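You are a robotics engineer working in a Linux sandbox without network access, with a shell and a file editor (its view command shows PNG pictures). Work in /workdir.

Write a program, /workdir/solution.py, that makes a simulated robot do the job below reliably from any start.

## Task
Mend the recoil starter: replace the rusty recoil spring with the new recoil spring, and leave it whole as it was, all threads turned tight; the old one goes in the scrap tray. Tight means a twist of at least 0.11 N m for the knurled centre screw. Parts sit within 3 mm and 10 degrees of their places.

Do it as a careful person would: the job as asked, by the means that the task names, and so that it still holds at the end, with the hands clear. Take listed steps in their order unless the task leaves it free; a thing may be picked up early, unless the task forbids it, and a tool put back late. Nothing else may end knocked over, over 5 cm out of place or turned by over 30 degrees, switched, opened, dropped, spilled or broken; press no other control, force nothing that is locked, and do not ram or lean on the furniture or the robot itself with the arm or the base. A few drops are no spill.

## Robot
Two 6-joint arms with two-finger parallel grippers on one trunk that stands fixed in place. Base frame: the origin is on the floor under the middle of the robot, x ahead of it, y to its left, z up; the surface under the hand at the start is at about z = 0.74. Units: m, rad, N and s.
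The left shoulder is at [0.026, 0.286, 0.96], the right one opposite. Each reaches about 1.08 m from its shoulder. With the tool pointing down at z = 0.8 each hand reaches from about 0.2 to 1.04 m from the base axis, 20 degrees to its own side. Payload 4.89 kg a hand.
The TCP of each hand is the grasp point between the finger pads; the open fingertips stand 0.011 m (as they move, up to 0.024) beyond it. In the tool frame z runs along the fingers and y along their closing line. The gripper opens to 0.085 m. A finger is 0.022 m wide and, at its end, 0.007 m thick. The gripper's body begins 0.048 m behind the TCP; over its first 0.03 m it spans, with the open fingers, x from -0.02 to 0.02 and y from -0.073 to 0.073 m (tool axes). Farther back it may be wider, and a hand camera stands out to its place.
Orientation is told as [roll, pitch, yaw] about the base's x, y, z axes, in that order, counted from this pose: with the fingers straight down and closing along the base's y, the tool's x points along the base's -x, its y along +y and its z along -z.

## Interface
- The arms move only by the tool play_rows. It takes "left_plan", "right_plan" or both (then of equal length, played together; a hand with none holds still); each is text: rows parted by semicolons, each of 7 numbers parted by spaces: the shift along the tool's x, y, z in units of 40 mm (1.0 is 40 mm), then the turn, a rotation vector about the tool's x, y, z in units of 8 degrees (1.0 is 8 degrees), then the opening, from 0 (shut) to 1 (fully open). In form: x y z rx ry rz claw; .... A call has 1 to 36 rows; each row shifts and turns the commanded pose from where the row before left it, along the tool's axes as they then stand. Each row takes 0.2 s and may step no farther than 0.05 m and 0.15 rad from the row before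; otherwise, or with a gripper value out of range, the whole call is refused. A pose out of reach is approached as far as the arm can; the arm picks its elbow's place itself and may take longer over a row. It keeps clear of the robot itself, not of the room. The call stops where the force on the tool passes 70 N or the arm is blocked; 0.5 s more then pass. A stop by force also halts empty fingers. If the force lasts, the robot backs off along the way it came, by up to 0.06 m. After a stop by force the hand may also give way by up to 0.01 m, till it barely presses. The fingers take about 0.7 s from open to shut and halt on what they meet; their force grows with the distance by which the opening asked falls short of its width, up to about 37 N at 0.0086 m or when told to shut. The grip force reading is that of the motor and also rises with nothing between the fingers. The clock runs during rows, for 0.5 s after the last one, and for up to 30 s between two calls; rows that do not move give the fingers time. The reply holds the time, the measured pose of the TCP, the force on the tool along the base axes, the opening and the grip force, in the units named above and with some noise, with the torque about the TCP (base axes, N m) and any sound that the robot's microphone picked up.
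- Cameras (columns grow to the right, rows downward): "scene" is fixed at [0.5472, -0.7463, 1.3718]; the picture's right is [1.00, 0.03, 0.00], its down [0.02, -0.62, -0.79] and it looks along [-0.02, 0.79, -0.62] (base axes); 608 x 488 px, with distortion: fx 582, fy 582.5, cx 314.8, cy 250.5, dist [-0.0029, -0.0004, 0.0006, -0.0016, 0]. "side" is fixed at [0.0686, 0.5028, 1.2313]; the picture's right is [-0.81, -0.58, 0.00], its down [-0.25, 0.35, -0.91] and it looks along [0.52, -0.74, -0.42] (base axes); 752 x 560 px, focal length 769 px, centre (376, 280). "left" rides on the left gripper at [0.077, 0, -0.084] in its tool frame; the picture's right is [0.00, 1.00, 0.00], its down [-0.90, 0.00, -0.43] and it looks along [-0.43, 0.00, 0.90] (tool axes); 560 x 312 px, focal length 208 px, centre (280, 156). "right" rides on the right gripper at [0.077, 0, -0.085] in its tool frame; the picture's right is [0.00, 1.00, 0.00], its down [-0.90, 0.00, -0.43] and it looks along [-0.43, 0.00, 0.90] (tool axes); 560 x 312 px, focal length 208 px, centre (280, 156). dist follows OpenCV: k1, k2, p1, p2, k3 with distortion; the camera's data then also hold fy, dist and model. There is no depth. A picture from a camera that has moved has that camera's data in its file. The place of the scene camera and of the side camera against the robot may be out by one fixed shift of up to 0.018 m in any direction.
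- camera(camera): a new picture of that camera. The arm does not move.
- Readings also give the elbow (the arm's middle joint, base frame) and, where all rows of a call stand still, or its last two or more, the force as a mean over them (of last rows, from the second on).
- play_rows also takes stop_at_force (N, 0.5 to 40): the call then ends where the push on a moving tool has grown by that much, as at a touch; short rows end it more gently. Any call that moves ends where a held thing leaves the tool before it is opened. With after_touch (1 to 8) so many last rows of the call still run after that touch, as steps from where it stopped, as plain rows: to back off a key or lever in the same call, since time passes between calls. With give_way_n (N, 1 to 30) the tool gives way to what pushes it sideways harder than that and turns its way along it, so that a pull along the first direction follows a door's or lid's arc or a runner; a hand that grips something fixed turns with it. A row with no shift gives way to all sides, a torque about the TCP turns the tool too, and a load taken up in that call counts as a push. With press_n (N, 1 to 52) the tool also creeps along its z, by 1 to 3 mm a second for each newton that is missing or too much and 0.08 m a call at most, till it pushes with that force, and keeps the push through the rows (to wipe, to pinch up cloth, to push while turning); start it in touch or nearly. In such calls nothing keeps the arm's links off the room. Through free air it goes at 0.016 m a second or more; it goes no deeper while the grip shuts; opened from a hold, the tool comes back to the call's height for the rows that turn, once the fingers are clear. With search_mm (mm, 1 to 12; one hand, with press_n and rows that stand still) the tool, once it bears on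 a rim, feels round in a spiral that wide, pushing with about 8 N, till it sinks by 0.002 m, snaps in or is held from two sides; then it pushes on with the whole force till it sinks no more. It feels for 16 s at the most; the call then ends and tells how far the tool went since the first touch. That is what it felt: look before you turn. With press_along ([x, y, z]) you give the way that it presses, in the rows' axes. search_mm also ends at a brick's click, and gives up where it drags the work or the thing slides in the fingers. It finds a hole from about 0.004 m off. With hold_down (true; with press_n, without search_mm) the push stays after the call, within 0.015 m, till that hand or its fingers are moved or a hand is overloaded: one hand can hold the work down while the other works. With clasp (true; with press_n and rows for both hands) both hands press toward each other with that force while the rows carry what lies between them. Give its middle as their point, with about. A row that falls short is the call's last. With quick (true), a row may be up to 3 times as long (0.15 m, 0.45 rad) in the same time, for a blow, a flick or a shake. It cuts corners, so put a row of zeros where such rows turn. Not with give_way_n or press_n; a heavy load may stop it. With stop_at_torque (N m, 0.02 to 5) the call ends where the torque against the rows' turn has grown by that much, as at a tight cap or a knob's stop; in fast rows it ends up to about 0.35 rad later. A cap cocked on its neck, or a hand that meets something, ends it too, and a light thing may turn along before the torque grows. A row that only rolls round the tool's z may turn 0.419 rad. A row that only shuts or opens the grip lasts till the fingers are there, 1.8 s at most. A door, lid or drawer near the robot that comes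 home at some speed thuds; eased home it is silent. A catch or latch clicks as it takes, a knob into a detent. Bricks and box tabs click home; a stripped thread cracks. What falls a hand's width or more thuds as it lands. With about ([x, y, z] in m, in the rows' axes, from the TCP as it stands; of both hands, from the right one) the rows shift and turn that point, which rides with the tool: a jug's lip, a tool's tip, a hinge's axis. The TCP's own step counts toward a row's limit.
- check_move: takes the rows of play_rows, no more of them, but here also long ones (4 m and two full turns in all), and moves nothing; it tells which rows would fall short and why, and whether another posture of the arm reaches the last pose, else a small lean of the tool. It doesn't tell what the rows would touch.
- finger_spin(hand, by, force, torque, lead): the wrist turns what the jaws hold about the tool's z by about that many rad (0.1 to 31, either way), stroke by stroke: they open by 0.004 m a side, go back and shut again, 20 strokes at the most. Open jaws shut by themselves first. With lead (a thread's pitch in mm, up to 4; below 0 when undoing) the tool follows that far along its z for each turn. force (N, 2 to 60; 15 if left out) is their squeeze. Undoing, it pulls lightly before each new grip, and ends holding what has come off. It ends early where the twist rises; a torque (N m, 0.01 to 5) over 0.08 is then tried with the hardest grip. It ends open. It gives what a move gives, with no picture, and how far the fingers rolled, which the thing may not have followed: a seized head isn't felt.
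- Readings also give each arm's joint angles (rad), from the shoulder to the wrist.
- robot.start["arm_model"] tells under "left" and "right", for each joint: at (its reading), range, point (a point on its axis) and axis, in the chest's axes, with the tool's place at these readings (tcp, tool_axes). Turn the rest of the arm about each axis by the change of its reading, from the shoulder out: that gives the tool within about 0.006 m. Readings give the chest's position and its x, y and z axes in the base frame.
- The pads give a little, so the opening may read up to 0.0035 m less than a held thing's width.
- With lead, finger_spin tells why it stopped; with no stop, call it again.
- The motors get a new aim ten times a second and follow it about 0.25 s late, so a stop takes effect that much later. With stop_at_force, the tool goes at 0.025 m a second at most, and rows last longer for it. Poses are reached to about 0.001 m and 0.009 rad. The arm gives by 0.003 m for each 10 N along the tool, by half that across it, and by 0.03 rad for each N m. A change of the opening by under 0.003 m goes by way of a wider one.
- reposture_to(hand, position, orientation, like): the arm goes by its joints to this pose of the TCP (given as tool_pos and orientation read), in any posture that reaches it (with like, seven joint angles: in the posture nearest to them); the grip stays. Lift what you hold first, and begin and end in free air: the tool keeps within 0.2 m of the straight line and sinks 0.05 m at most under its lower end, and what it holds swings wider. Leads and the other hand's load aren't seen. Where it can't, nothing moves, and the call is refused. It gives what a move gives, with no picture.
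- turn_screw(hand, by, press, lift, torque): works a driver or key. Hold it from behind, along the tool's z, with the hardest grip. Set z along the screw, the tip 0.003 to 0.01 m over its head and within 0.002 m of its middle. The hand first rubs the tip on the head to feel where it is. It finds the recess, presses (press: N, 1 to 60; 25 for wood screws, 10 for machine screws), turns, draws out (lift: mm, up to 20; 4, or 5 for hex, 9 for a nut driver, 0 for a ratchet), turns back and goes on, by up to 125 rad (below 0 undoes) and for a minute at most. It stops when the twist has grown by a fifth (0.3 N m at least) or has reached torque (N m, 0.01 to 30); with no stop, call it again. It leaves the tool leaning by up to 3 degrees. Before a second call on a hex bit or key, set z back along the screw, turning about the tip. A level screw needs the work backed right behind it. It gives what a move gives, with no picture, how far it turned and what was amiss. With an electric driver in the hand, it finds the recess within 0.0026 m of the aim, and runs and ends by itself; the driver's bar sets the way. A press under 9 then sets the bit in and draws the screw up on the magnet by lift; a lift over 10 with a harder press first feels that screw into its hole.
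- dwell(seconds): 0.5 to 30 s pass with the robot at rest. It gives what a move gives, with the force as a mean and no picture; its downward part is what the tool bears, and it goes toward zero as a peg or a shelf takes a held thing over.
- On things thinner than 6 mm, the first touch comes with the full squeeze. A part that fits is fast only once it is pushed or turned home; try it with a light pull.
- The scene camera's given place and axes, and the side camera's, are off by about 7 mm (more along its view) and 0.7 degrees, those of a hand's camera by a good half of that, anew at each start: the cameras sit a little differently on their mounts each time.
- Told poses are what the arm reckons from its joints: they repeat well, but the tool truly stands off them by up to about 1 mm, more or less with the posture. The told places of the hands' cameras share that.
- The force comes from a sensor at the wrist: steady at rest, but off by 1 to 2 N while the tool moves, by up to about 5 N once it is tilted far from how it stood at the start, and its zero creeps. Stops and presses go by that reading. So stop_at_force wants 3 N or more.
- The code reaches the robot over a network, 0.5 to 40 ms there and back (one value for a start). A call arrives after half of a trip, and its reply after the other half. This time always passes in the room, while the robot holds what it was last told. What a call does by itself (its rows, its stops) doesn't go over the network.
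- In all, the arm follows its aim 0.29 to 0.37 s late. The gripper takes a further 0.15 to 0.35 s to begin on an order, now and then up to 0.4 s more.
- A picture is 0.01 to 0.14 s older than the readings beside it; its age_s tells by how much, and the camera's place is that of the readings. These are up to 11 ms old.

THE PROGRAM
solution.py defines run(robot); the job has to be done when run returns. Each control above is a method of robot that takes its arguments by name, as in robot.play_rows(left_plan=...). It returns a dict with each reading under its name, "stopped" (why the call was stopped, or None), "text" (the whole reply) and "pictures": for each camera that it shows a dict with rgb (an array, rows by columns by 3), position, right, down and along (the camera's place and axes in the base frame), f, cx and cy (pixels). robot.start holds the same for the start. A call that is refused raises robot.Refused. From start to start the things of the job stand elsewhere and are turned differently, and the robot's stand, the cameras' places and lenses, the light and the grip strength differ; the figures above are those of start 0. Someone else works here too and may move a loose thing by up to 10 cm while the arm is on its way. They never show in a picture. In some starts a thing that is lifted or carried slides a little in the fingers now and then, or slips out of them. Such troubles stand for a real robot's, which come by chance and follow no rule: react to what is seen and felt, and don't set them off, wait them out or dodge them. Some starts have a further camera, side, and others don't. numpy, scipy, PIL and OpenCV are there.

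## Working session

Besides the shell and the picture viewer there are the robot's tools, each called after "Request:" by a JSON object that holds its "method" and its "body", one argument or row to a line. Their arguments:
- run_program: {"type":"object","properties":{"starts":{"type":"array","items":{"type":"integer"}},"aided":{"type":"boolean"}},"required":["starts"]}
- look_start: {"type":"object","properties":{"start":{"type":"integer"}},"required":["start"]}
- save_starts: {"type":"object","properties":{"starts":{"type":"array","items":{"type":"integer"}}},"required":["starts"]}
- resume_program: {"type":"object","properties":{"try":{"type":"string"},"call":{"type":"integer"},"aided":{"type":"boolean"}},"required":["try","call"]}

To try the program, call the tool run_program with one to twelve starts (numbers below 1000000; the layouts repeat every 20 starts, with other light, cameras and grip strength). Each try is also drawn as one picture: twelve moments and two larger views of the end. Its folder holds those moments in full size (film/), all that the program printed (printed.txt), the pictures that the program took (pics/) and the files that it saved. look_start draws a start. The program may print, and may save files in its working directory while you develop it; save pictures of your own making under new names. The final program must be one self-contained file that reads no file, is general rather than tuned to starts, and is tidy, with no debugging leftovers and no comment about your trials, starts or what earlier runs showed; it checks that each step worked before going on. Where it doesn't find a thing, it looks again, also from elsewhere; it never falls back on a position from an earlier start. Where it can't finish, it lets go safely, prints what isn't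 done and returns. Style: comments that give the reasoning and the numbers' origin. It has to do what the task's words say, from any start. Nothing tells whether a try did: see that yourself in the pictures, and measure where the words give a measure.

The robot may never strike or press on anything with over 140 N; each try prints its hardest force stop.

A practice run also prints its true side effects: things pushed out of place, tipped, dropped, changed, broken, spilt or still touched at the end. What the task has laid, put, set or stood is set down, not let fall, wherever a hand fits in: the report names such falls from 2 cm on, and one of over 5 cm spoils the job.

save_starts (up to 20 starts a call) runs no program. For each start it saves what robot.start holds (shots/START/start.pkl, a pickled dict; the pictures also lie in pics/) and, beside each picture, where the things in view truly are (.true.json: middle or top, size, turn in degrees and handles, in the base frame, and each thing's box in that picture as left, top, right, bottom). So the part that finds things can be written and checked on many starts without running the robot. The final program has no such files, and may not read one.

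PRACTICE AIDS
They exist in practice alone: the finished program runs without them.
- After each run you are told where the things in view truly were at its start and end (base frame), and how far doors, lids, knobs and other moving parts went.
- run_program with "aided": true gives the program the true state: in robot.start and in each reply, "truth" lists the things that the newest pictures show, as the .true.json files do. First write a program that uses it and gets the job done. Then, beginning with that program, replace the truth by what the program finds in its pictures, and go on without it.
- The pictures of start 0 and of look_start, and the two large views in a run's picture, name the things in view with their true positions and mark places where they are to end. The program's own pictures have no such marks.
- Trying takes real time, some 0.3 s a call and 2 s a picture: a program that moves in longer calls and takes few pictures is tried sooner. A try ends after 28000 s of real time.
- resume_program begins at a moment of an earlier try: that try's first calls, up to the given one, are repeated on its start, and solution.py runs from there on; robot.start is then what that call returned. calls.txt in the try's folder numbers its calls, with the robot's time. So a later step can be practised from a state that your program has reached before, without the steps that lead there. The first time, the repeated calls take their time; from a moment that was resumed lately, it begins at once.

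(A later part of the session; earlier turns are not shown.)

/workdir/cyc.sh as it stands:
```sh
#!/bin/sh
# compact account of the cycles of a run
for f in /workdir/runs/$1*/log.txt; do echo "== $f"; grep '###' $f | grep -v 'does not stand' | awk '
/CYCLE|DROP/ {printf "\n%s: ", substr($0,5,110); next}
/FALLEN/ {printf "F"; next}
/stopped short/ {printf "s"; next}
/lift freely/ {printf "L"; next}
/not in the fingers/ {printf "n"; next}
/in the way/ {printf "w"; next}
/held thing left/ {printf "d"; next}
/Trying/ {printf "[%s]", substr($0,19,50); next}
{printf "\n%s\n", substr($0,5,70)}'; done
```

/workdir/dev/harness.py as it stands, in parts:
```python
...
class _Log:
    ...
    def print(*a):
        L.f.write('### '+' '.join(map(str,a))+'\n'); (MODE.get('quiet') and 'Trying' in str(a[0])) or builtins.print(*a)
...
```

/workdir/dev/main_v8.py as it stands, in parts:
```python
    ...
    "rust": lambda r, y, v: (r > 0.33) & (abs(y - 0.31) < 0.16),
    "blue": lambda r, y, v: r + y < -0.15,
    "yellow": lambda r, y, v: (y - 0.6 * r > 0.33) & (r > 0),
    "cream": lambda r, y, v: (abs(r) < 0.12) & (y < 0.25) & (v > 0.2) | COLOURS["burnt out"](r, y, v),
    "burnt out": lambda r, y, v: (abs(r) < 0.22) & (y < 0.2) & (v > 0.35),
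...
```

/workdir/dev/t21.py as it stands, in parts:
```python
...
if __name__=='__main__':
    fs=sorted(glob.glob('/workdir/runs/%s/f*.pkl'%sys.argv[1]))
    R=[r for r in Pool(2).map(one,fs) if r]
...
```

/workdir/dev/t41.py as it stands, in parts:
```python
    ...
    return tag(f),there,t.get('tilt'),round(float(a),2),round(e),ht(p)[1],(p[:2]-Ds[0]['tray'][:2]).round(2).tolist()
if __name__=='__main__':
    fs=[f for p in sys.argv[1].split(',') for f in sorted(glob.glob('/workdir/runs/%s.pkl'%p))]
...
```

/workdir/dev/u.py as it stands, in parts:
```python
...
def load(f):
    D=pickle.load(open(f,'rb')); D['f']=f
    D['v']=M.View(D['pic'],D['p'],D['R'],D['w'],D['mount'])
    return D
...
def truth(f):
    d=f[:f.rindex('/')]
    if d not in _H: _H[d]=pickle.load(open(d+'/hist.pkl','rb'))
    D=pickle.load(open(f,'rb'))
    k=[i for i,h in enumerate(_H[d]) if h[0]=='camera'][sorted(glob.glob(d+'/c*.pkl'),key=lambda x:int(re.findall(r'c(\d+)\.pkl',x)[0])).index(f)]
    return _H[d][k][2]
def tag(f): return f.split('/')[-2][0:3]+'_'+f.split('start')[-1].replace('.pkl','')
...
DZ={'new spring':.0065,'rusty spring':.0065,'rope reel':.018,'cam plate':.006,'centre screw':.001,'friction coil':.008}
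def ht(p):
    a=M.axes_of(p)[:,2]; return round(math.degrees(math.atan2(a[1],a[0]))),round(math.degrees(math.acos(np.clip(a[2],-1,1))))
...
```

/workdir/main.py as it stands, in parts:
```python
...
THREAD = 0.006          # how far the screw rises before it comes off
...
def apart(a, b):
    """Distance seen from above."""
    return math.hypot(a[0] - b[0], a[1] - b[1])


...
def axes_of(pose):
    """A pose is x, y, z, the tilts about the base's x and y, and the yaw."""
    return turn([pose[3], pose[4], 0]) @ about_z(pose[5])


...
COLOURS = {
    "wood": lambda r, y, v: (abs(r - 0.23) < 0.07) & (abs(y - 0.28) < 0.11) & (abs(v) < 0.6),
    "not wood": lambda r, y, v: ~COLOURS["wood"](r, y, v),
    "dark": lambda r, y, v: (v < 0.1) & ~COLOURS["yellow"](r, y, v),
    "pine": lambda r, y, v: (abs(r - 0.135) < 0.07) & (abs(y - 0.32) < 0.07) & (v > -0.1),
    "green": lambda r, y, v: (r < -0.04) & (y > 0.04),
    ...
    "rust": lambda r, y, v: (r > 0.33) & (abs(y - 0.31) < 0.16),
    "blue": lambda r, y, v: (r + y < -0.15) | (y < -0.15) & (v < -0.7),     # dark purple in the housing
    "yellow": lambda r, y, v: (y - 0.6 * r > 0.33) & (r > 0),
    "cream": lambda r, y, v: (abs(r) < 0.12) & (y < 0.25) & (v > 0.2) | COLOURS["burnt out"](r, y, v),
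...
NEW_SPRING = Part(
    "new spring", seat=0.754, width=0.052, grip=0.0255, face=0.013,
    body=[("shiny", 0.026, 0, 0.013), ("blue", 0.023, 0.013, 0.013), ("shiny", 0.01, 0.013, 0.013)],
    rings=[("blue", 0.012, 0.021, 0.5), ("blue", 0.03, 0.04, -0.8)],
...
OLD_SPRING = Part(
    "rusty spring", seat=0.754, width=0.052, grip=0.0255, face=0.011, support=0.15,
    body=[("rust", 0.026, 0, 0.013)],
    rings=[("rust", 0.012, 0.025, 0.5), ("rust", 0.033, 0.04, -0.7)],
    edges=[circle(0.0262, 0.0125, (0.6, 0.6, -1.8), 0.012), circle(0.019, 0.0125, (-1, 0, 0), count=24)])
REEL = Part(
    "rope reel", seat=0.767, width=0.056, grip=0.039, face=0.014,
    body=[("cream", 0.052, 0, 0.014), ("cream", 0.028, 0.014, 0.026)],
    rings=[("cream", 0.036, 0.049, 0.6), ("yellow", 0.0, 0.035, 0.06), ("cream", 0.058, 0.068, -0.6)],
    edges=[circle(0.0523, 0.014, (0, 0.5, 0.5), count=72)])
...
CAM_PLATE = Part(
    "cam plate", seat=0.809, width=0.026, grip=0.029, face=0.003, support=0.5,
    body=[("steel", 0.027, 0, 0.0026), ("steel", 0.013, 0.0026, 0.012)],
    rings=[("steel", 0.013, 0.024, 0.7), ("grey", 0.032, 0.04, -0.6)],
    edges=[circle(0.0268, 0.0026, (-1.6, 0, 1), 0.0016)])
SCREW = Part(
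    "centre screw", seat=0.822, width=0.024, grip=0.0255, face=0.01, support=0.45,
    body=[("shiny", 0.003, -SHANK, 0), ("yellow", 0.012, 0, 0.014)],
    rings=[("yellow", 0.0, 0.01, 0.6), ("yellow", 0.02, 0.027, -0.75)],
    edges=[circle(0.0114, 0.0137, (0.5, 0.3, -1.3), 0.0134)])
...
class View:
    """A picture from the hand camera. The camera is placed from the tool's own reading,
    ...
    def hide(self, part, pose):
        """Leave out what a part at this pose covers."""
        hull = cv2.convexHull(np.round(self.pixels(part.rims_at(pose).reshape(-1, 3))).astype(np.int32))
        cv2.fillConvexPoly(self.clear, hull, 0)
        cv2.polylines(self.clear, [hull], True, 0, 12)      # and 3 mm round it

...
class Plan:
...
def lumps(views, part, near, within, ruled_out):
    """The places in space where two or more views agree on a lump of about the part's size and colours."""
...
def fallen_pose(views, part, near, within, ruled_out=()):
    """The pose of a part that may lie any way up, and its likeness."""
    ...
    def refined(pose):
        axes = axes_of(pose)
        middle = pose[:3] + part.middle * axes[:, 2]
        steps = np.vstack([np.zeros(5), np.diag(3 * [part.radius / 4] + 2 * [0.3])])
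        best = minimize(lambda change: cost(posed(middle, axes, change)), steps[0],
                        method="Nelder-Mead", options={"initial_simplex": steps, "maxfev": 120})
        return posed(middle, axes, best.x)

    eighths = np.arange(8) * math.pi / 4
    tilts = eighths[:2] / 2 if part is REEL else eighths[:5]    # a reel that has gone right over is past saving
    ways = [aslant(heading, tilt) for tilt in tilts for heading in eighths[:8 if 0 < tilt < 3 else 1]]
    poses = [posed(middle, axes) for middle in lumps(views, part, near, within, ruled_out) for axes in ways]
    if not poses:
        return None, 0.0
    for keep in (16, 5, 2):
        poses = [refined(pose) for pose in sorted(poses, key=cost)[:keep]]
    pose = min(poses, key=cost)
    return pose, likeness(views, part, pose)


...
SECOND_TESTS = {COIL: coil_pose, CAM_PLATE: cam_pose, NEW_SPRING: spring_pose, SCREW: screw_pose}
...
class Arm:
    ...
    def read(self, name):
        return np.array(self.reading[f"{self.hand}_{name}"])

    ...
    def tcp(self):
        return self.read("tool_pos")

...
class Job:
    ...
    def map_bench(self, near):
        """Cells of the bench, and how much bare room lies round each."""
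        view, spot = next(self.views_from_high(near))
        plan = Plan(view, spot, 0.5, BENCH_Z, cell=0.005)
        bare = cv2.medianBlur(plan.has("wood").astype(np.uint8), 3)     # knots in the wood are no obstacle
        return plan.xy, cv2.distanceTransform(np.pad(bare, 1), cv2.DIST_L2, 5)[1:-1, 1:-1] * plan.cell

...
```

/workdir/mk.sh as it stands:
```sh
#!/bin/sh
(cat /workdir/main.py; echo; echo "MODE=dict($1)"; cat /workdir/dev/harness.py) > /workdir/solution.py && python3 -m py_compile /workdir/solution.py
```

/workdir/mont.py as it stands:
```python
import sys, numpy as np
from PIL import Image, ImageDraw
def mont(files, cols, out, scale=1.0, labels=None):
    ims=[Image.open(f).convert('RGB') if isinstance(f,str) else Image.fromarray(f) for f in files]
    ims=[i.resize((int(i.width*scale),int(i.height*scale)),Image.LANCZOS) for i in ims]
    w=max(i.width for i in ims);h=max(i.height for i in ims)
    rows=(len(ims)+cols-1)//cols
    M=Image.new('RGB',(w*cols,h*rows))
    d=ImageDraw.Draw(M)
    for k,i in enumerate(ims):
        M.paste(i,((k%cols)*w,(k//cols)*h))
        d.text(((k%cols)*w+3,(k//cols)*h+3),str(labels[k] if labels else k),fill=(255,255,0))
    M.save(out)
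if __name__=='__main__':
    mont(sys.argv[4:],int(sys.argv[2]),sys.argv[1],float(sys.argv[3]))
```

View /tmp/a.png

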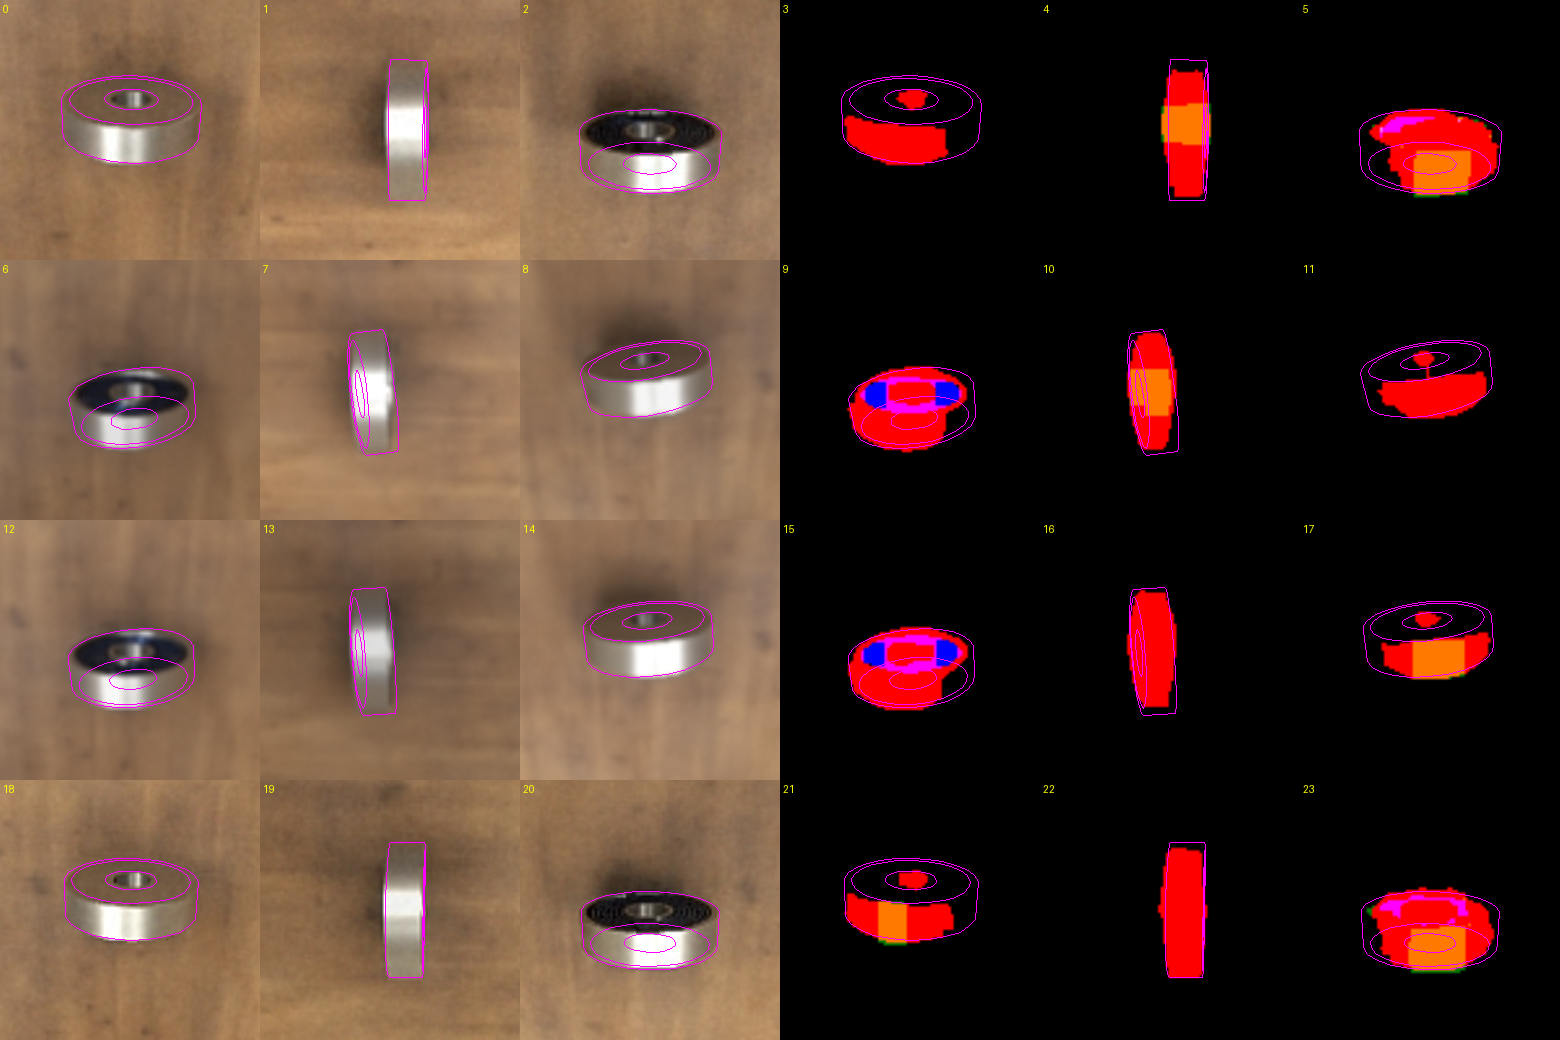

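```bash
cd /workdir; cp main.py dev/main_v9a.py; python3 - <<'E'
s=open('main.py').read()
def rep(a,b,n=1):
    global s
    assert s.count(a)==n,(s.count(a),a)
    s=s.replace(a,b)
rep('''    "blue": lambda r, y, v: (r + y < -0.15) | (y < -0.15) & (v < -0.7),     # dark purple in the housing
''','''    "blue": lambda r, y, v: r + y < -0.15,
    "inky": lambda r, y, v: COLOURS["blue"](r, y, v) | (r < 0.55) & (y < 0.15) & (v < -1.1),    # blue in shadow
''')
rep('("blue", 0.023, 0.013, 0.013)','("inky", 0.023, 0.013, 0.013)')
rep('''    poses = [posed(middle, axes) for middle in lumps(views, part, near, within, ruled_out) for axes in ways]
    if not poses:
        return None, 0.0
    for keep in (16, 5, 2):
''','''    poses = [pose for middle in lumps(views, part, near, within, ruled_out)
             for pose in sorted((posed(middle, axes) for axes in ways), key=cost)[:5]]
    if not poses:
        return None, 0.0
    for keep in (30, 5, 2):
''')
open('main.py','w').write(s)
E
cd dev; cat > t43.py <<'E'
# regression of fallen_pose: old module against main.py, on recorded close looks
from u import *
import importlib.util,zlib,time
sp=importlib.util.spec_from_file_location('old','/workdir/dev/%s.py'%sys.argv[2]); O=importlib.util.module_from_spec(sp); sp.loader.exec_module(O)
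from multiprocessing import Pool
def parts(m): return {p.name:p for p in (m.SCREW,m.CAM_PLATE,m.REEL,m.OLD_SPRING,m.NEW_SPRING,m.COIL)}
def one(f):
    name,near,within,nv,t=pickle.load(open(f,'rb'))
    if within>0.2 or t is None: return None
    there=M.apart(t['centre'],near)<0.13
    if zlib.crc32(f.encode())%(int(sys.argv[3]) if there else 4*int(sys.argv[3])): return
    n=int(f[-7:-4]); d=f[:f.rindex('/')]
    cs=[c for c in sorted(glob.glob(d+'/c*.pkl')) if int(c[-7:-4])<=n][-3:]
    Ds=[pickle.load(open(c,'rb')) for c in cs]
    H=pickle.load(open(d+'/hist.pkl','rb'))[-1][2]
    out=[]
    for m in (O,M):
        vs=[m.View(D['pic'],D['p'],D['R'],D['w'],D['mount']) for D in Ds]; part=parts(m)[name]
        if name=='new spring':
            for o in (m.CAM_PLATE,m.REEL):
                for v in vs: v.hide(o,np.r_[H[o.name]['centre'][:2],0.74,0,0,0])
        t0=time.time(); p,a=m.fallen_pose(vs,part,near,within)
        if p is None: out.append((0,999,0,0)); continue
        if part in m.SECOND_TESTS: p=m.SECOND_TESTS[part](vs,p)
        out.append((round(float(a),2),round(float(np.linalg.norm(p[:3]+DZ[name]*m.axes_of(p)[:,2]-t['centre']))*1e3),ht(p)[1],round(time.time()-t0,1)))
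    return tag(f),name,there,t.get('tilt'),out
if __name__=='__main__':
    fs=[f for p in sys.argv[1].split(',') for f in sorted(glob.glob('/workdir/runs/%s/f*.pkl'%p))]
    R=[r for r in Pool(2).map(one,fs,1) if r]
    pickle.dump(R,open('/tmp/t43.pkl','wb'))
    for name in parts(M):
        T=[r for r in R if r[1]==name and r[2] and r[3] is not None]
        if not T: continue
        print(name,len(T),*['| found %d like10 %.2f err50 %.0f tilt>20: %d t %.1f'%(sum(r[4][k][1]<12 for r in T),np.percentile([r[4][k][0] for r in T],10),np.median([r[4][k][1] for r in T]),sum(abs(r[4][k][2]-r[3])>20 for r in T),np.mean([r[4][k][3] for r in T])) for k in (0,1)])
    for r in R:
        a,b=r[4]
        if r[2] and (b[1]>a[1]+4 or b[0]<a[0]-0.05 or abs(b[2]-(r[3] or 0))>abs(a[2]-(r[3] or 0))+20 ) or not r[2] and b[0]>max(0.55,a[0]+0.02): print(r)
E
time python3 t43.py '06[3-6]*' main_v9a 2 2>&1 | tail -30
```

```text
new spring 80 | found 78 like10 0.66 err50 2 tilt>20: 3 t 1.8 | found 79 like10 0.66 err50 1 tilt>20: 3 t 1.9
('065_309/f387', 'new spring', True, 60, [(0.82, 2, 65, 1.7), (0.7, 2, 114, 1.3)])
('066_310/f272', 'new spring', True, 90, [(0.68, 1, 90, 1.8), (0.61, 9, 110, 1.1)])
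('066_311/f494', 'new spring', True, 90, [(0.37, 132, 180, 1.9), (0.36, 186, 180, 2.9)])
real	3m2.177s
user	5m56.746s
sys	0m1.759s
```

```bash
cd /workdir/dev; ls ../runs/0[345]*/f*.pkl | wc -l; time python3 t43.py '0[345]*' main_v8 2 2>&1 | tail -30
```

```text
518
centre screw 61 | found 61 like10 0.66 err50 1 tilt>20: 2 t 1.3 | found 61 like10 0.66 err50 1 tilt>20: 10 t 0.8
cam plate 32 | found 32 like10 0.85 err50 1 tilt>20: 7 t 1.6 | found 32 like10 0.87 err50 1 tilt>20: 5 t 1.4
rope reel 16 | found 15 like10 0.74 err50 2 tilt>20: 1 t 2.1 | found 14 like10 0.74 err50 2 tilt>20: 2 t 1.4
rusty spring 5 | found 5 like10 0.91 err50 2 tilt>20: 4 t 1.4 | found 5 like10 0.94 err50 2 tilt>20: 3 t 0.7
new spring 2 | found 2 like10 0.89 err50 4 tilt>20: 0 t 1.6 | found 2 like10 0.90 err50 1 tilt>20: 0 t 1.9
friction coil 9 | found 9 like10 0.75 err50 0 tilt>20: 3 t 1.2 | found 9 like10 0.75 err50 1 tilt>20: 3 t 2.0
('032_17/f107', 'centre screw', True, 180, [(0.78, 2, 173, 1.3), (0.7, 4, 86, 0.8)])
('037_53/f246', 'rope reel', True, 26, [(0.68, 4, 31, 2.2), (0.6, 211, 87, 2.1)])
('044_74/f261', 'rusty spring', True, 180, [(0.92, 3, 167, 1.4), (0.94, 3, 15, 0.7)])
('050_64/f076', 'centre screw', True, 180, [(0.8, 1, 176, 1.2), (0.72, 5, 65, 1.0)])
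('051_67/f075', 'centre screw', True, 180, [(0.78, 1, 175, 1.4), (0.68, 6, 54, 1.1)])
('051_67/f103', 'centre screw', True, 180, [(0.7, 2, 174, 1.4), (0.64, 5, 81, 0.7)])
('052_60/f113', 'centre screw', True, 180, [(0.84, 2, 173, 1.3), (0.76, 5, 55, 0.8)])
('052_72/f093', 'centre screw', True, 180, [(0.81, 1, 177, 1.3), (0.73, 5, 54, 0.7)])
('052_81/f109', 'centre screw', True, 180, [(0.77, 1, 178, 1.2), (0.67, 5, 63, 1.0)])
('055_69/f110', 'centre screw', True, 180, [(0.78, 1, 176, 1.5), (0.67, 5, 74, 1.1)])
real	3m12.595s
user	6m15.523s
sys	0m2.110s
```

```bash
cd /workdir; python3 - <<'E'
s=open('main.py').read()
def rep(a,b,n=1):
    global s
    assert s.count(a)==n,(s.count(a),a)
    s=s.replace(a,b)
rep('''    poses = [pose for middle in lumps(views, part, near, within, ruled_out)
             for pose in sorted((posed(middle, axes) for axes in ways), key=cost)[:5]]
    if not poses:
        return None, 0.0
    for keep in (30, 5, 2):
''','''    starts = [sorted((posed(middle, axes) for axes in ways), key=cost)
              for middle in lumps(views, part, near, within, ruled_out)]
    if not starts:
        return None, 0.0
    # Any start matches a large thing fairly well, so each lump is sure of two, and the best of the others are added.
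    others = sorted((pose for poses in starts for pose in poses[2:]), key=cost)
    poses = [refined(pose) for pose in [pose for poses in starts for pose in poses[:2]] + others[:16]]
    for keep in (5, 2):
''')
open('main.py','w').write(s)
E
cd dev; time python3 t43.py '0[345]*' main_v8 2 2>&1 | tail -20
```

```text
centre screw 61 | found 61 like10 0.66 err50 1 tilt>20: 2 t 1.5 | found 61 like10 0.68 err50 1 tilt>20: 2 t 1.6
cam plate 32 | found 32 like10 0.85 err50 1 tilt>20: 7 t 1.7 | found 32 like10 0.87 err50 1 tilt>20: 6 t 2.0
rope reel 16 | found 15 like10 0.74 err50 2 tilt>20: 1 t 2.2 | found 15 like10 0.74 err50 2 tilt>20: 1 t 2.0
rusty spring 5 | found 5 like10 0.91 err50 2 tilt>20: 4 t 1.4 | found 5 like10 0.94 err50 2 tilt>20: 2 t 1.6
new spring 2 | found 2 like10 0.89 err50 4 tilt>20: 0 t 1.6 | found 2 like10 0.89 err50 1 tilt>20: 0 t 2.5
friction coil 9 | found 9 like10 0.75 err50 0 tilt>20: 3 t 1.3 | found 9 like10 0.75 err50 0 tilt>20: 3 t 2.0
('044_74/f261', 'rusty spring', True, 180, [(0.92, 3, 167, 1.3), (0.94, 3, 15, 1.5)])
real	4m4.630s
user	7m58.208s
sys	0m2.304s
```

```bash
cd /workdir/dev; time python3 t43.py '066*' main_v9a 1 2>&1 | tail -20
```

```text
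new spring 93 | found 90 like10 0.64 err50 1 tilt>20: 2 t 1.8 | found 92 like10 0.64 err50 1 tilt>20: 2 t 2.4
real	3m27.099s
user	6m43.920s
sys	0m1.883s
```

```bash
cd /workdir; cat runs/061_start460/printed.txt; tail -1 runs/062_start460/log.txt; python3 - <<'E'
import pickle,glob
A=pickle.load(open(sorted(glob.glob('/workdir/runs/062_start460/c*.pkl'))[-1],'rb'))
print(A['tray'].round(4).tolist(),A['post'].round(5).tolist(),A['stand'].round(5).tolist(),A['mount'].round(5).tolist())
E
wc -l runs/061_start460/calls.txt; grep -v 'play_rows' runs/061_start460/calls.txt | awk '{printf "%s:%s ",$1,substr($4,1,3)}'; echo; grep -n 'into_stand' runs/062_start460/log.txt | head -3 | cut -c1-120
```

```text
Trying again: stopped in row 11 (left hand): the held thing left the tool; the commanded pose is now the measured one.
Trying again: the centre screw does not stand where it was.
Trying again: the centre screw does not stand where it was.
Stopped: the centre screw is nowhere to be seen within reach. Not done: put the screw in its stand; take the cam plate off; take the reel off; put the rusty spring in the scrap tray; fit the new spring; put the reel back; see that the friction coil is on the post; put the cam plate back; put the screw back and turn it tight.
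post [0.60998024 0.02049362] stand [ 0.59993394 -0.14461983] mount [ 0.0071  0.0006  0.0022 -0.0032  0.0018 -0.0062] spots {'cam plate': [0.57, 0.205], 'rope reel': [0.435, -0.085]}
[0.57, -0.2846, 0.74, 0.0, 0.0, -0.0008] [0.60998, 0.02049] [0.59993, -0.14462] [0.00714, 0.00064, 0.00224, -0.0032, 0.00182, -0.0062]
88 runs/061_start460/calls.txt
7:cam 10:cam 13:cam 16:cam 18:cam 21:cam 23:cam 27:cam 30:cam 33:cam 39:fin 43:fin 47:fin 55:cam 57:cam 61:cam 63:cam 67:cam 69:cam 71:cam 75:cam 77:cam 79:cam 81:cam 83:cam 85:cam 87:cam 
62: 57  276.4 into_stand>insert>carry>lift>move_to_height>move p[610.0, 20.3, 871.3] o[-0.0, 0.0, 0.0] w23.1 F[-0.6, -1.
63: 58  279.3 into_stand>insert>carry>move p[599.3, -144.4, 871.0] o[-0.0, 0.0, 0.0] w23.1 F[-1.2, -1.2, -0.7] HELD knur
64: 59  283.1 into_stand>insert>settle>move p[599.2, -144.6, 803.8] o[-0.0, 0.0, 0.0] w23.1 F[-0.6, -0.4, 0.5] HELD knur
```

```bash
cd /workdir; cat >> dev/harness.py <<'E'
def preset2(j,post,stand,mount,tray,at):
    j.post=np.array(post); j.stand=np.array(stand); j.arm.mount[:]=mount; j.tray=np.array(tray); j.raised=THREAD
    j.seen={p:j.post for p in (CAM_PLATE,REEL,OLD_SPRING)}
    j.seen[SCREW]=j.arm.tcp[:2]
    j.bench=j.map_bench(j.post-[0.1,0])
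E
./mk.sh "steps=['preset2(j,[0.60998,0.02049],[0.59993,-0.14462],[0.00714,0.00064,0.00224,-0.0032,0.00182,-0.0062],[0.57,-0.2846,0.74,0,0,0],0)',2]"
```

```text
(no output)
```

Request:
{"method": "resume_program", "body": {
  "try": "061_start460",
  "call": 63,
  "aided": true
}}

```text
start 460: the program ran to its end; ended at 471 s after 103 calls; force stops 0; side effects: none; picture: runs/067_start460/film.png
truly, at the start (base frame, m): new recoil spring middle [0.454, 0.042, 0.747], turned -13.0 degrees; rope reel middle [0.61, 0.02, 0.785], turned -90.0 degrees; yellow starter pawl middle [0.61, 0.002, 0.8], turned -90.0 degrees; yellow starter pawl middle [0.61, 0.039, 0.8], turned 90.0 degrees; friction coil middle [0.61, 0.02, 0.801], turned -90.0 degrees; cam plate middle [0.61, 0.02, 0.815], turned -90.0 degrees; knurled centre screw middle [0.61, 0.02, 0.823], turned -90.0 degrees; scrap tray top [0.57, -0.285, 0.744], turned 90.0 degrees; scrap tray middle [0.57, -0.285, 0.754], turned -90.0 degrees; starter leaflet middle [0.849, -0.084, 0.873], turned -77.0 degrees
truly, at the end (base frame, m): new recoil spring middle [0.454, 0.042, 0.747], turned -13.0 degrees; rope reel middle [0.61, 0.02, 0.785], turned -90.0 degrees; yellow starter pawl middle [0.61, 0.002, 0.8], turned -90.0 degrees; yellow starter pawl middle [0.61, 0.039, 0.8], turned 90.0 degrees; friction coil middle [0.61, 0.02, 0.801], turned -90.0 degrees; cam plate middle [0.61, 0.02, 0.815], turned -90.0 degrees; knurled centre screw middle [0.6, -0.145, 0.763], turned -105.0 degrees; scrap tray top [0.57, -0.285, 0.744], turned 90.0 degrees; scrap tray middle [0.57, -0.285, 0.754], turned -90.0 degrees; starter leaflet middle [0.849, -0.084, 0.873], turned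 -77.0 degrees; bronze pivot bush middle [0.64, -0.62, 0.757], turned -90.0 degrees
Trying again: the centre screw does not stand where it was.
Trying again: the centre screw does not stand where it was.
The starter is mended, and the rusty spring is in the scrap tray.
```

```bash
cd /workdir; grep '###' runs/067*/log.txt | cut -c1-150 | head -30; grep -c 'out of reach' runs/067*/log.txt
```

```text
### Trying again: the centre screw does not stand where it was.
### Trying again: the centre screw does not stand where it was.
### FALLEN 24 centre screw views 3 like 0.00 
### FALLEN 32 centre screw views 3 like 0.49 err [12.1, 5.9, 0.8] slant [-139.0, 74.0] true [-225.0, -4.0] z752 tilt 90
### FALLEN 39 centre screw views 3 like 0.75 err [0.4, 0.1, 0.0] slant [38.0, 83.0] true [-225.0, -4.0] z752 tilt 90
### FALLEN 68 centre screw views 3 like 0.78 err [0.1, 0.6, 0.0] slant [-89.0, 89.0] true [-154.0, 268.0] z752 tilt 90
### The starter is mended, and the rusty spring is in the scrap tray.
0
```

```bash
cd /workdir; cp main.py dev/main_v9b.py; ./mk.sh "quiet=1, steps=[0,1,2,'cycle(j,SCREW,5,0.005,0.12,0.2,\"into_stand\")']"
```

```text
(no output)
```

Request:
{"method": "run_program", "body": {
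  "starts": [312,313,314,315,316,317],
  "aided": true
}}

```text
start 312: the program ran to its end; ended at 1425 s after 643 calls; force stops 0; side effects: none; picture: runs/068_start312/film.png
truly, at the start (base frame, m): new recoil spring middle [0.581, -0.032, 0.747], turned -19.0 degrees; rope reel middle [0.71, 0.12, 0.785], turned -90.0 degrees; yellow starter pawl middle [0.71, 0.102, 0.8], turned -90.0 degrees; yellow starter pawl middle [0.71, 0.139, 0.8], turned 90.0 degrees; friction coil middle [0.71, 0.12, 0.801], turned -90.0 degrees; cam plate middle [0.71, 0.12, 0.815], turned -90.0 degrees; knurled centre screw middle [0.71, 0.12, 0.823], turned -90.0 degrees; scrap tray top [0.67, -0.185, 0.744], turned 90.0 degrees; scrap tray middle [0.67, -0.185, 0.754], turned -90.0 degrees; bronze pivot bush middle [0.74, -0.52, 0.757], turned -90.0 degrees; rubber damper middle [0.798, -0.52, 0.756], turned -90.0 degrees; bronze pivot bush middle [0.74, -0.57, 0.757], turned -90.0 degrees; blue retaining cap middle [0.856, -0.52, 0.754], turned -90.0 degrees; rubber damper middle [0.798, -0.57, 0.756], turned -90.0 degrees; blue retaining cap middle [0.856, -0.57, 0.754], turned -90.0 degrees
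truly, at the end (base frame, m): new recoil spring middle [0.581, -0.032, 0.747], turned -19.0 degrees; rope reel middle [0.71, 0.12, 0.785], turned -90.0 degrees; yellow starter pawl middle [0.71, 0.102, 0.8], turned -90.0 degrees; yellow starter pawl middle [0.709, 0.139, 0.8], turned 90.0 degrees; friction coil middle [0.71, 0.12, 0.801], turned -91.0 degrees; cam plate middle [0.711, 0.12, 0.815], turned -90.0 degrees; knurled centre screw middle [0.701, -0.044, 0.763], turned 46.0 degrees; scrap tray top [0.67, -0.185, 0.744], turned 90.0 degrees; scrap tray middle [0.67, -0.185, 0.754], turned -90.0 degrees; starter leaflet middle [1.026, 0.07, 0.873], turned -102.0 degrees
The starter is mended, and the rusty spring is in the scrap tray.

start 313: the program ran to its end; ended at 1183 s after 528 calls; force stops 0; side effects: rs screw on the floor; picture: runs/068_start313/film.png
truly, at the start (base frame, m): new recoil spring middle [0.802, -0.026, 0.747], turned -95.0 degrees; rope reel middle [0.771, 0.163, 0.785], turned -45.0 degrees; yellow starter pawl middle [0.784, 0.15, 0.8], turned -45.0 degrees; yellow starter pawl middle [0.758, 0.176, 0.8], turned 135.0 degrees; cam plate middle [0.771, 0.163, 0.815], turned -45.0 degrees; knurled centre screw middle [0.771, 0.163, 0.823], turned -45.0 degrees; scrap tray top [0.958, -0.081, 0.744], turned 135.0 degrees
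truly, at the end (base frame, m): new recoil spring middle [0.802, -0.026, 0.747], turned -95.0 degrees; rope reel middle [0.77, 0.162, 0.785], turned -47.0 degrees; yellow starter pawl middle [0.783, 0.148, 0.8], turned -49.0 degrees; yellow starter pawl middle [0.758, 0.176, 0.8], turned 134.0 degrees; cam plate middle [0.771, 0.163, 0.815], turned -44.0 degrees; knurled centre screw middle [0.1, -0.1, 0.013], turned -91.0 degrees; scrap tray top [0.958, -0.081, 0.744], turned 135.0 degrees
Stopped: the centre screw is nowhere to be seen within reach. Not done: cycle(j,SCREW,5,0.005,0.12,0.2,"into_stand").

start 314: the program ran to its end; ended at 1017 s after 425 calls; force stops 0; side effects: rs screw on the floor; picture: runs/068_start314/film.png
truly, at the start (base frame, m): new recoil spring middle [0.389, 0.05, 0.747], turned 16.0 degrees; rope reel middle [0.56, 0.02, 0.785], turned -90.0 degrees; yellow starter pawl middle [0.56, 0.002, 0.8], turned -90.0 degrees; yellow starter pawl middle [0.56, 0.038, 0.8], turned 90.0 degrees; cam plate middle [0.56, 0.02, 0.815], turned -90.0 degrees; knurled centre screw middle [0.56, 0.02, 0.823], turned -90.0 degrees; scrap tray top [0.369, -0.213, 0.744], turned -61.0 degrees; scrap tray middle [0.369, -0.213, 0.754], turned 119.0 degrees
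truly, at the end (base frame, m): new recoil spring middle [0.389, 0.05, 0.747], turned 16.0 degrees; rope reel middle [0.56, 0.02, 0.785], turned -90.0 degrees; yellow starter pawl middle [0.56, 0.002, 0.8], turned -91.0 degrees; yellow starter pawl middle [0.56, 0.038, 0.8], turned 90.0 degrees; cam plate middle [0.561, 0.02, 0.818], turned -90.0 degrees; knurled centre screw middle [0.5, 1.062, 0.012], turned -112.0 degrees; scrap tray top [0.369, -0.213, 0.744], turned -61.0 degrees; starter leaflet middle [0.897, -0.046, 0.873], turned -106.0 degrees; bronze pivot bush middle [0.59, -0.62, 0.757], turned -90.0 degrees; bronze pivot bush middle [0.59, -0.67, 0.757], turned -90.0 degrees; rubber damper middle [0.648, -0.62, 0.756], turned -90.0 degrees
Stopped: the centre screw is nowhere to be seen within reach. Not done: cycle(j,SCREW,5,0.005,0.12,0.2,"into_stand").

start 315: the program ran to its end; ended at 1348 s after 622 calls; force stops 0; side effects: none; picture: runs/068_start315/film.png
truly, at the start (base frame, m): new recoil spring middle [0.415, 0.041, 0.747], turned -53.0 degrees; rope reel middle [0.61, 0.12, 0.785], turned -90.0 degrees; yellow starter pawl middle [0.61, 0.102, 0.8], turned -90.0 degrees; yellow starter pawl middle [0.61, 0.138, 0.8], turned 90.0 degrees; cam plate middle [0.61, 0.12, 0.815], turned -90.0 degrees; knurled centre screw middle [0.61, 0.12, 0.823], turned -90.0 degrees; scrap tray top [0.57, -0.185, 0.744], turned 90.0 degrees; scrap tray middle [0.57, -0.185, 0.754], turned -90.0 degrees; starter leaflet middle [0.865, 0.179, 0.873], turned -90.0 degrees
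truly, at the end (base frame, m): new recoil spring middle [0.419, 0.036, 0.747], turned -63.0 degrees; rope reel middle [0.61, 0.12, 0.785], turned -90.0 degrees; yellow starter pawl middle [0.61, 0.102, 0.8], turned -90.0 degrees; yellow starter pawl middle [0.61, 0.138, 0.8], turned 90.0 degrees; friction coil middle [0.61, 0.12, 0.801], turned -90.0 degrees; cam plate middle [0.61, 0.12, 0.815], turned -90.0 degrees; knurled centre screw middle [0.6, -0.046, 0.763], turned -119.0 degrees; scrap tray top [0.57, -0.185, 0.744], turned 90.0 degrees; scrap tray middle [0.57, -0.185, 0.754], turned -90.0 degrees; starter leaflet middle [0.865, 0.179, 0.873], turned -90.0 degrees; bronze pivot bush middle [0.64, -0.57, 0.757], turned -90.0 degrees; bronze pivot bush middle [0.64, -0.52, 0.757], turned -90.0 degrees
The starter is mended, and the rusty spring is in the scrap tray.

start 316: the program ran to its end; ended at 1305 s after 565 calls; force stops 0; side effects: none; picture: runs/068_start316/film.png
truly, at the start (base frame, m): new recoil spring middle [0.409, 0.037, 0.747], turned -149.0 degrees; rope reel middle [0.56, 0.07, 0.785], turned -90.0 degrees; yellow starter pawl middle [0.56, 0.052, 0.8], turned -90.0 degrees; yellow starter pawl middle [0.56, 0.088, 0.8], turned 90.0 degrees; cam plate middle [0.56, 0.07, 0.815], turned -90.0 degrees; knurled centre screw middle [0.56, 0.07, 0.823], turned -90.0 degrees; scrap tray top [0.52, -0.235, 0.744], turned 90.0 degrees; scrap tray middle [0.52, -0.235, 0.754], turned -90.0 degrees; starter leaflet middle [0.789, 0.073, 0.873], turned -100.0 degrees
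truly, at the end (base frame, m): new recoil spring middle [0.409, 0.037, 0.747], turned -149.0 degrees; rope reel middle [0.559, 0.07, 0.785], turned -90.0 degrees; yellow starter pawl middle [0.56, 0.052, 0.8], turned -90.0 degrees; yellow starter pawl middle [0.56, 0.088, 0.8], turned 90.0 degrees; cam plate middle [0.559, 0.07, 0.815], turned -90.0 degrees; knurled centre screw middle [0.687, 0.057, 0.757], turned 101.0 degrees; scrap tray top [0.52, -0.235, 0.744], turned 90.0 degrees; starter leaflet middle [0.8, 0.072, 0.873], turned -98.0 degrees; bronze pivot bush middle [0.59, -0.57, 0.757], turned -90.0 degrees; bronze pivot bush middle [0.59, -0.62, 0.757], turned -90.0 degrees; scrap tray middle [0.52, -0.235, 0.754], turned -90.0 degrees; rubber damper middle [0.648, -0.57, 0.756], turned -90.0 degrees; rubber damper middle [0.648, -0.62, 0.756], turned -90.0 degrees
Stopped: the centre screw is nowhere to be seen within reach. Not done: cycle(j,SCREW,5,0.005,0.12,0.2,"into_stand").

start 317: the program ran to its end; ended at 766 s after 326 calls; force stops 0; side effects: none; picture: runs/068_start317/film.png
truly, at the start (base frame, m): new recoil spring middle [0.305, 0.032, 0.747], turned -70.0 degrees; rope reel middle [0.51, 0.12, 0.785], turned -90.0 degrees; yellow starter pawl middle [0.51, 0.102, 0.8], turned -90.0 degrees; yellow starter pawl middle [0.51, 0.138, 0.8], turned 90.0 degrees; cam plate middle [0.51, 0.12, 0.815], turned -90.0 degrees; knurled centre screw middle [0.51, 0.12, 0.823], turned -90.0 degrees; scrap tray top [0.47, -0.185, 0.744], turned 90.0 degrees; scrap tray middle [0.47, -0.185, 0.754], turned -90.0 degrees; starter leaflet middle [0.717, 0.001, 0.873], turned -100.0 degrees
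truly, at the end (base frame, m): new recoil spring middle [0.305, 0.032, 0.747], turned -70.0 degrees; rope reel middle [0.51, 0.12, 0.785], turned -90.0 degrees; yellow starter pawl middle [0.51, 0.102, 0.8], turned -90.0 degrees; yellow starter pawl middle [0.51, 0.139, 0.8], turned 88.0 degrees; cam plate middle [0.51, 0.12, 0.815], turned -90.0 degrees; knurled centre screw middle [0.541, 0.139, 0.794], turned 111.0 degrees; scrap tray top [0.47, -0.185, 0.744], turned 90.0 degrees; starter leaflet middle [0.717, 0.001, 0.873], turned -100.0 degrees; scrap tray middle [0.47, -0.185, 0.754], turned -90.0 degrees; needle bearing middle [0.656, -0.67, 0.773], turned -90.0 degrees
Stopped: the centre screw cannot be set upright. Not done: cycle(j,SCREW,5,0.005,0.12,0.2,"into_stand").
```

```bash
cd /workdir; ./cyc.sh 068
```

```text
== /workdir/runs/068_start312/log.txt

CYCLE call 86 off 21 -> r 238 z752 tilt 90: FFF[the arm cannot get at the centre screw that way ro]FF
CYCLE call 215 off 19 -> r 32 z795 tilt 103: FF
CYCLE call 317 off 108 -> r 108 z753 tilt 0: F
CYCLE call 400 off 64 -> r 164 z752 tilt 90: FFF
CYCLE call 512 off 71 -> r 133 z753 tilt 180: FFnFFFF
The starter is mended, and the rusty spring is in the scrap tray.
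== /workdir/runs/068_start313/log.txt

CYCLE call 83 off 25 -> r 473 z752 tilt 90: FFFFFF[the arm cannot get at the centre screw that way ro]FdFFnFF
CYCLE call 270 off 119 -> r 122 z753 tilt 0: F
CYCLE call 352 off 13 -> r 32 z795 tilt 103: FF
CYCLE call 458 off 60 -> r 720 z13 tilt 180: FFFFFFFFFFF
Stopped: the centre screw is nowhere to be seen within reach. Not done
== /workdir/runs/068_start314/log.txt

CYCLE call 85 off 36 -> r 34 z795 tilt 100: FLFF
CYCLE call 213 off 115 -> r 182 z753 tilt 180: FFFF
CYCLE call 347 off 23 -> r 710 z12 tilt 90: FFFFFFFFFFFFF
Stopped: the centre screw is nowhere to be seen within reach. Not done
== /workdir/runs/068_start315/log.txt

CYCLE call 79 off 20 -> r 43 z792 tilt 90: FFF
CYCLE call 181 off 9 -> r 191 z752 tilt 90: FFFnFF
CYCLE call 323 off 22 -> r 53 z792 tilt 90: FFF
CYCLE call 432 off 90 -> r 118 z752 tilt 90: FF
CYCLE call 541 off 111 -> r 129 z752 tilt 90: FF
The starter is mended, and the rusty spring is in the scrap tray.
== /workdir/runs/068_start316/log.txt

CYCLE call 88 off 33 -> r 53 z791 tilt 45: F
CYCLE call 173 off 108 -> r 117 z752 tilt 90: FFsFwFsFsFF
CYCLE call 334 off 92 -> r 150 z753 tilt 180: FFFF
CYCLE call 467 off 90 -> r 128 z757 tilt 151: FFFFFFFFFFFFFFFFFFFFF
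Stopped: the centre screw is nowhere to be seen within reach. Not done
== /workdir/runs/068_start317/log.txt

CYCLE call 77 off 34 -> r 34 z795 tilt 101: FLFLFLFLFLFLFLFLFLFLFLFL
Stopped: the centre screw cannot be set upright. Not done: cycle(j,SCR
```

```bash
cd /workdir && ls && wc -l main.py && cmp main.py dev/main_v9b.py; cat cyc.sh; cat mk.sh; ls runs | tail -15
```

```text
__pycache__
aided1.py
aided2.py
an.py
cyc.sh
dev
geo.py
lib0.py
m.png
m2.png
main.py
mk.sh
mont.py
pics
pk.py
runs
shots
solution.py
start0
stat1.py
summ.py
v0.py
1448 main.py
#!/bin/sh
# compact account of the cycles of a run
for f in /workdir/runs/$1*/log.txt; do echo "== $f"; grep '###' $f | grep -v 'does not stand' | awk '
/CYCLE|DROP/ {printf "\n%s: ", substr($0,5,110); next}
/FALLEN/ {printf "F"; next}
/stopped short/ {printf "s"; next}
/lift freely/ {printf "L"; next}
/not in the fingers/ {printf "n"; next}
/in the way/ {printf "w"; next}
/held thing left/ {printf "d"; next}
/Trying/ {printf "[%s]", substr($0,19,50); next}
{printf "\n%s\n", substr($0,5,70)}'; done
#!/bin/sh
(cat /workdir/main.py; echo; echo "MODE=dict($1)"; cat /workdir/dev/harness.py) > /workdir/solution.py && python3 -m py_compile /workdir/solution.py
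065_start307
065_start308
065_start309
066_start306
066_start307
066_start309
066_start310
066_start311
067_start460
068_start312
068_start313
068_start314
068_start315
068_start316
068_start317
```

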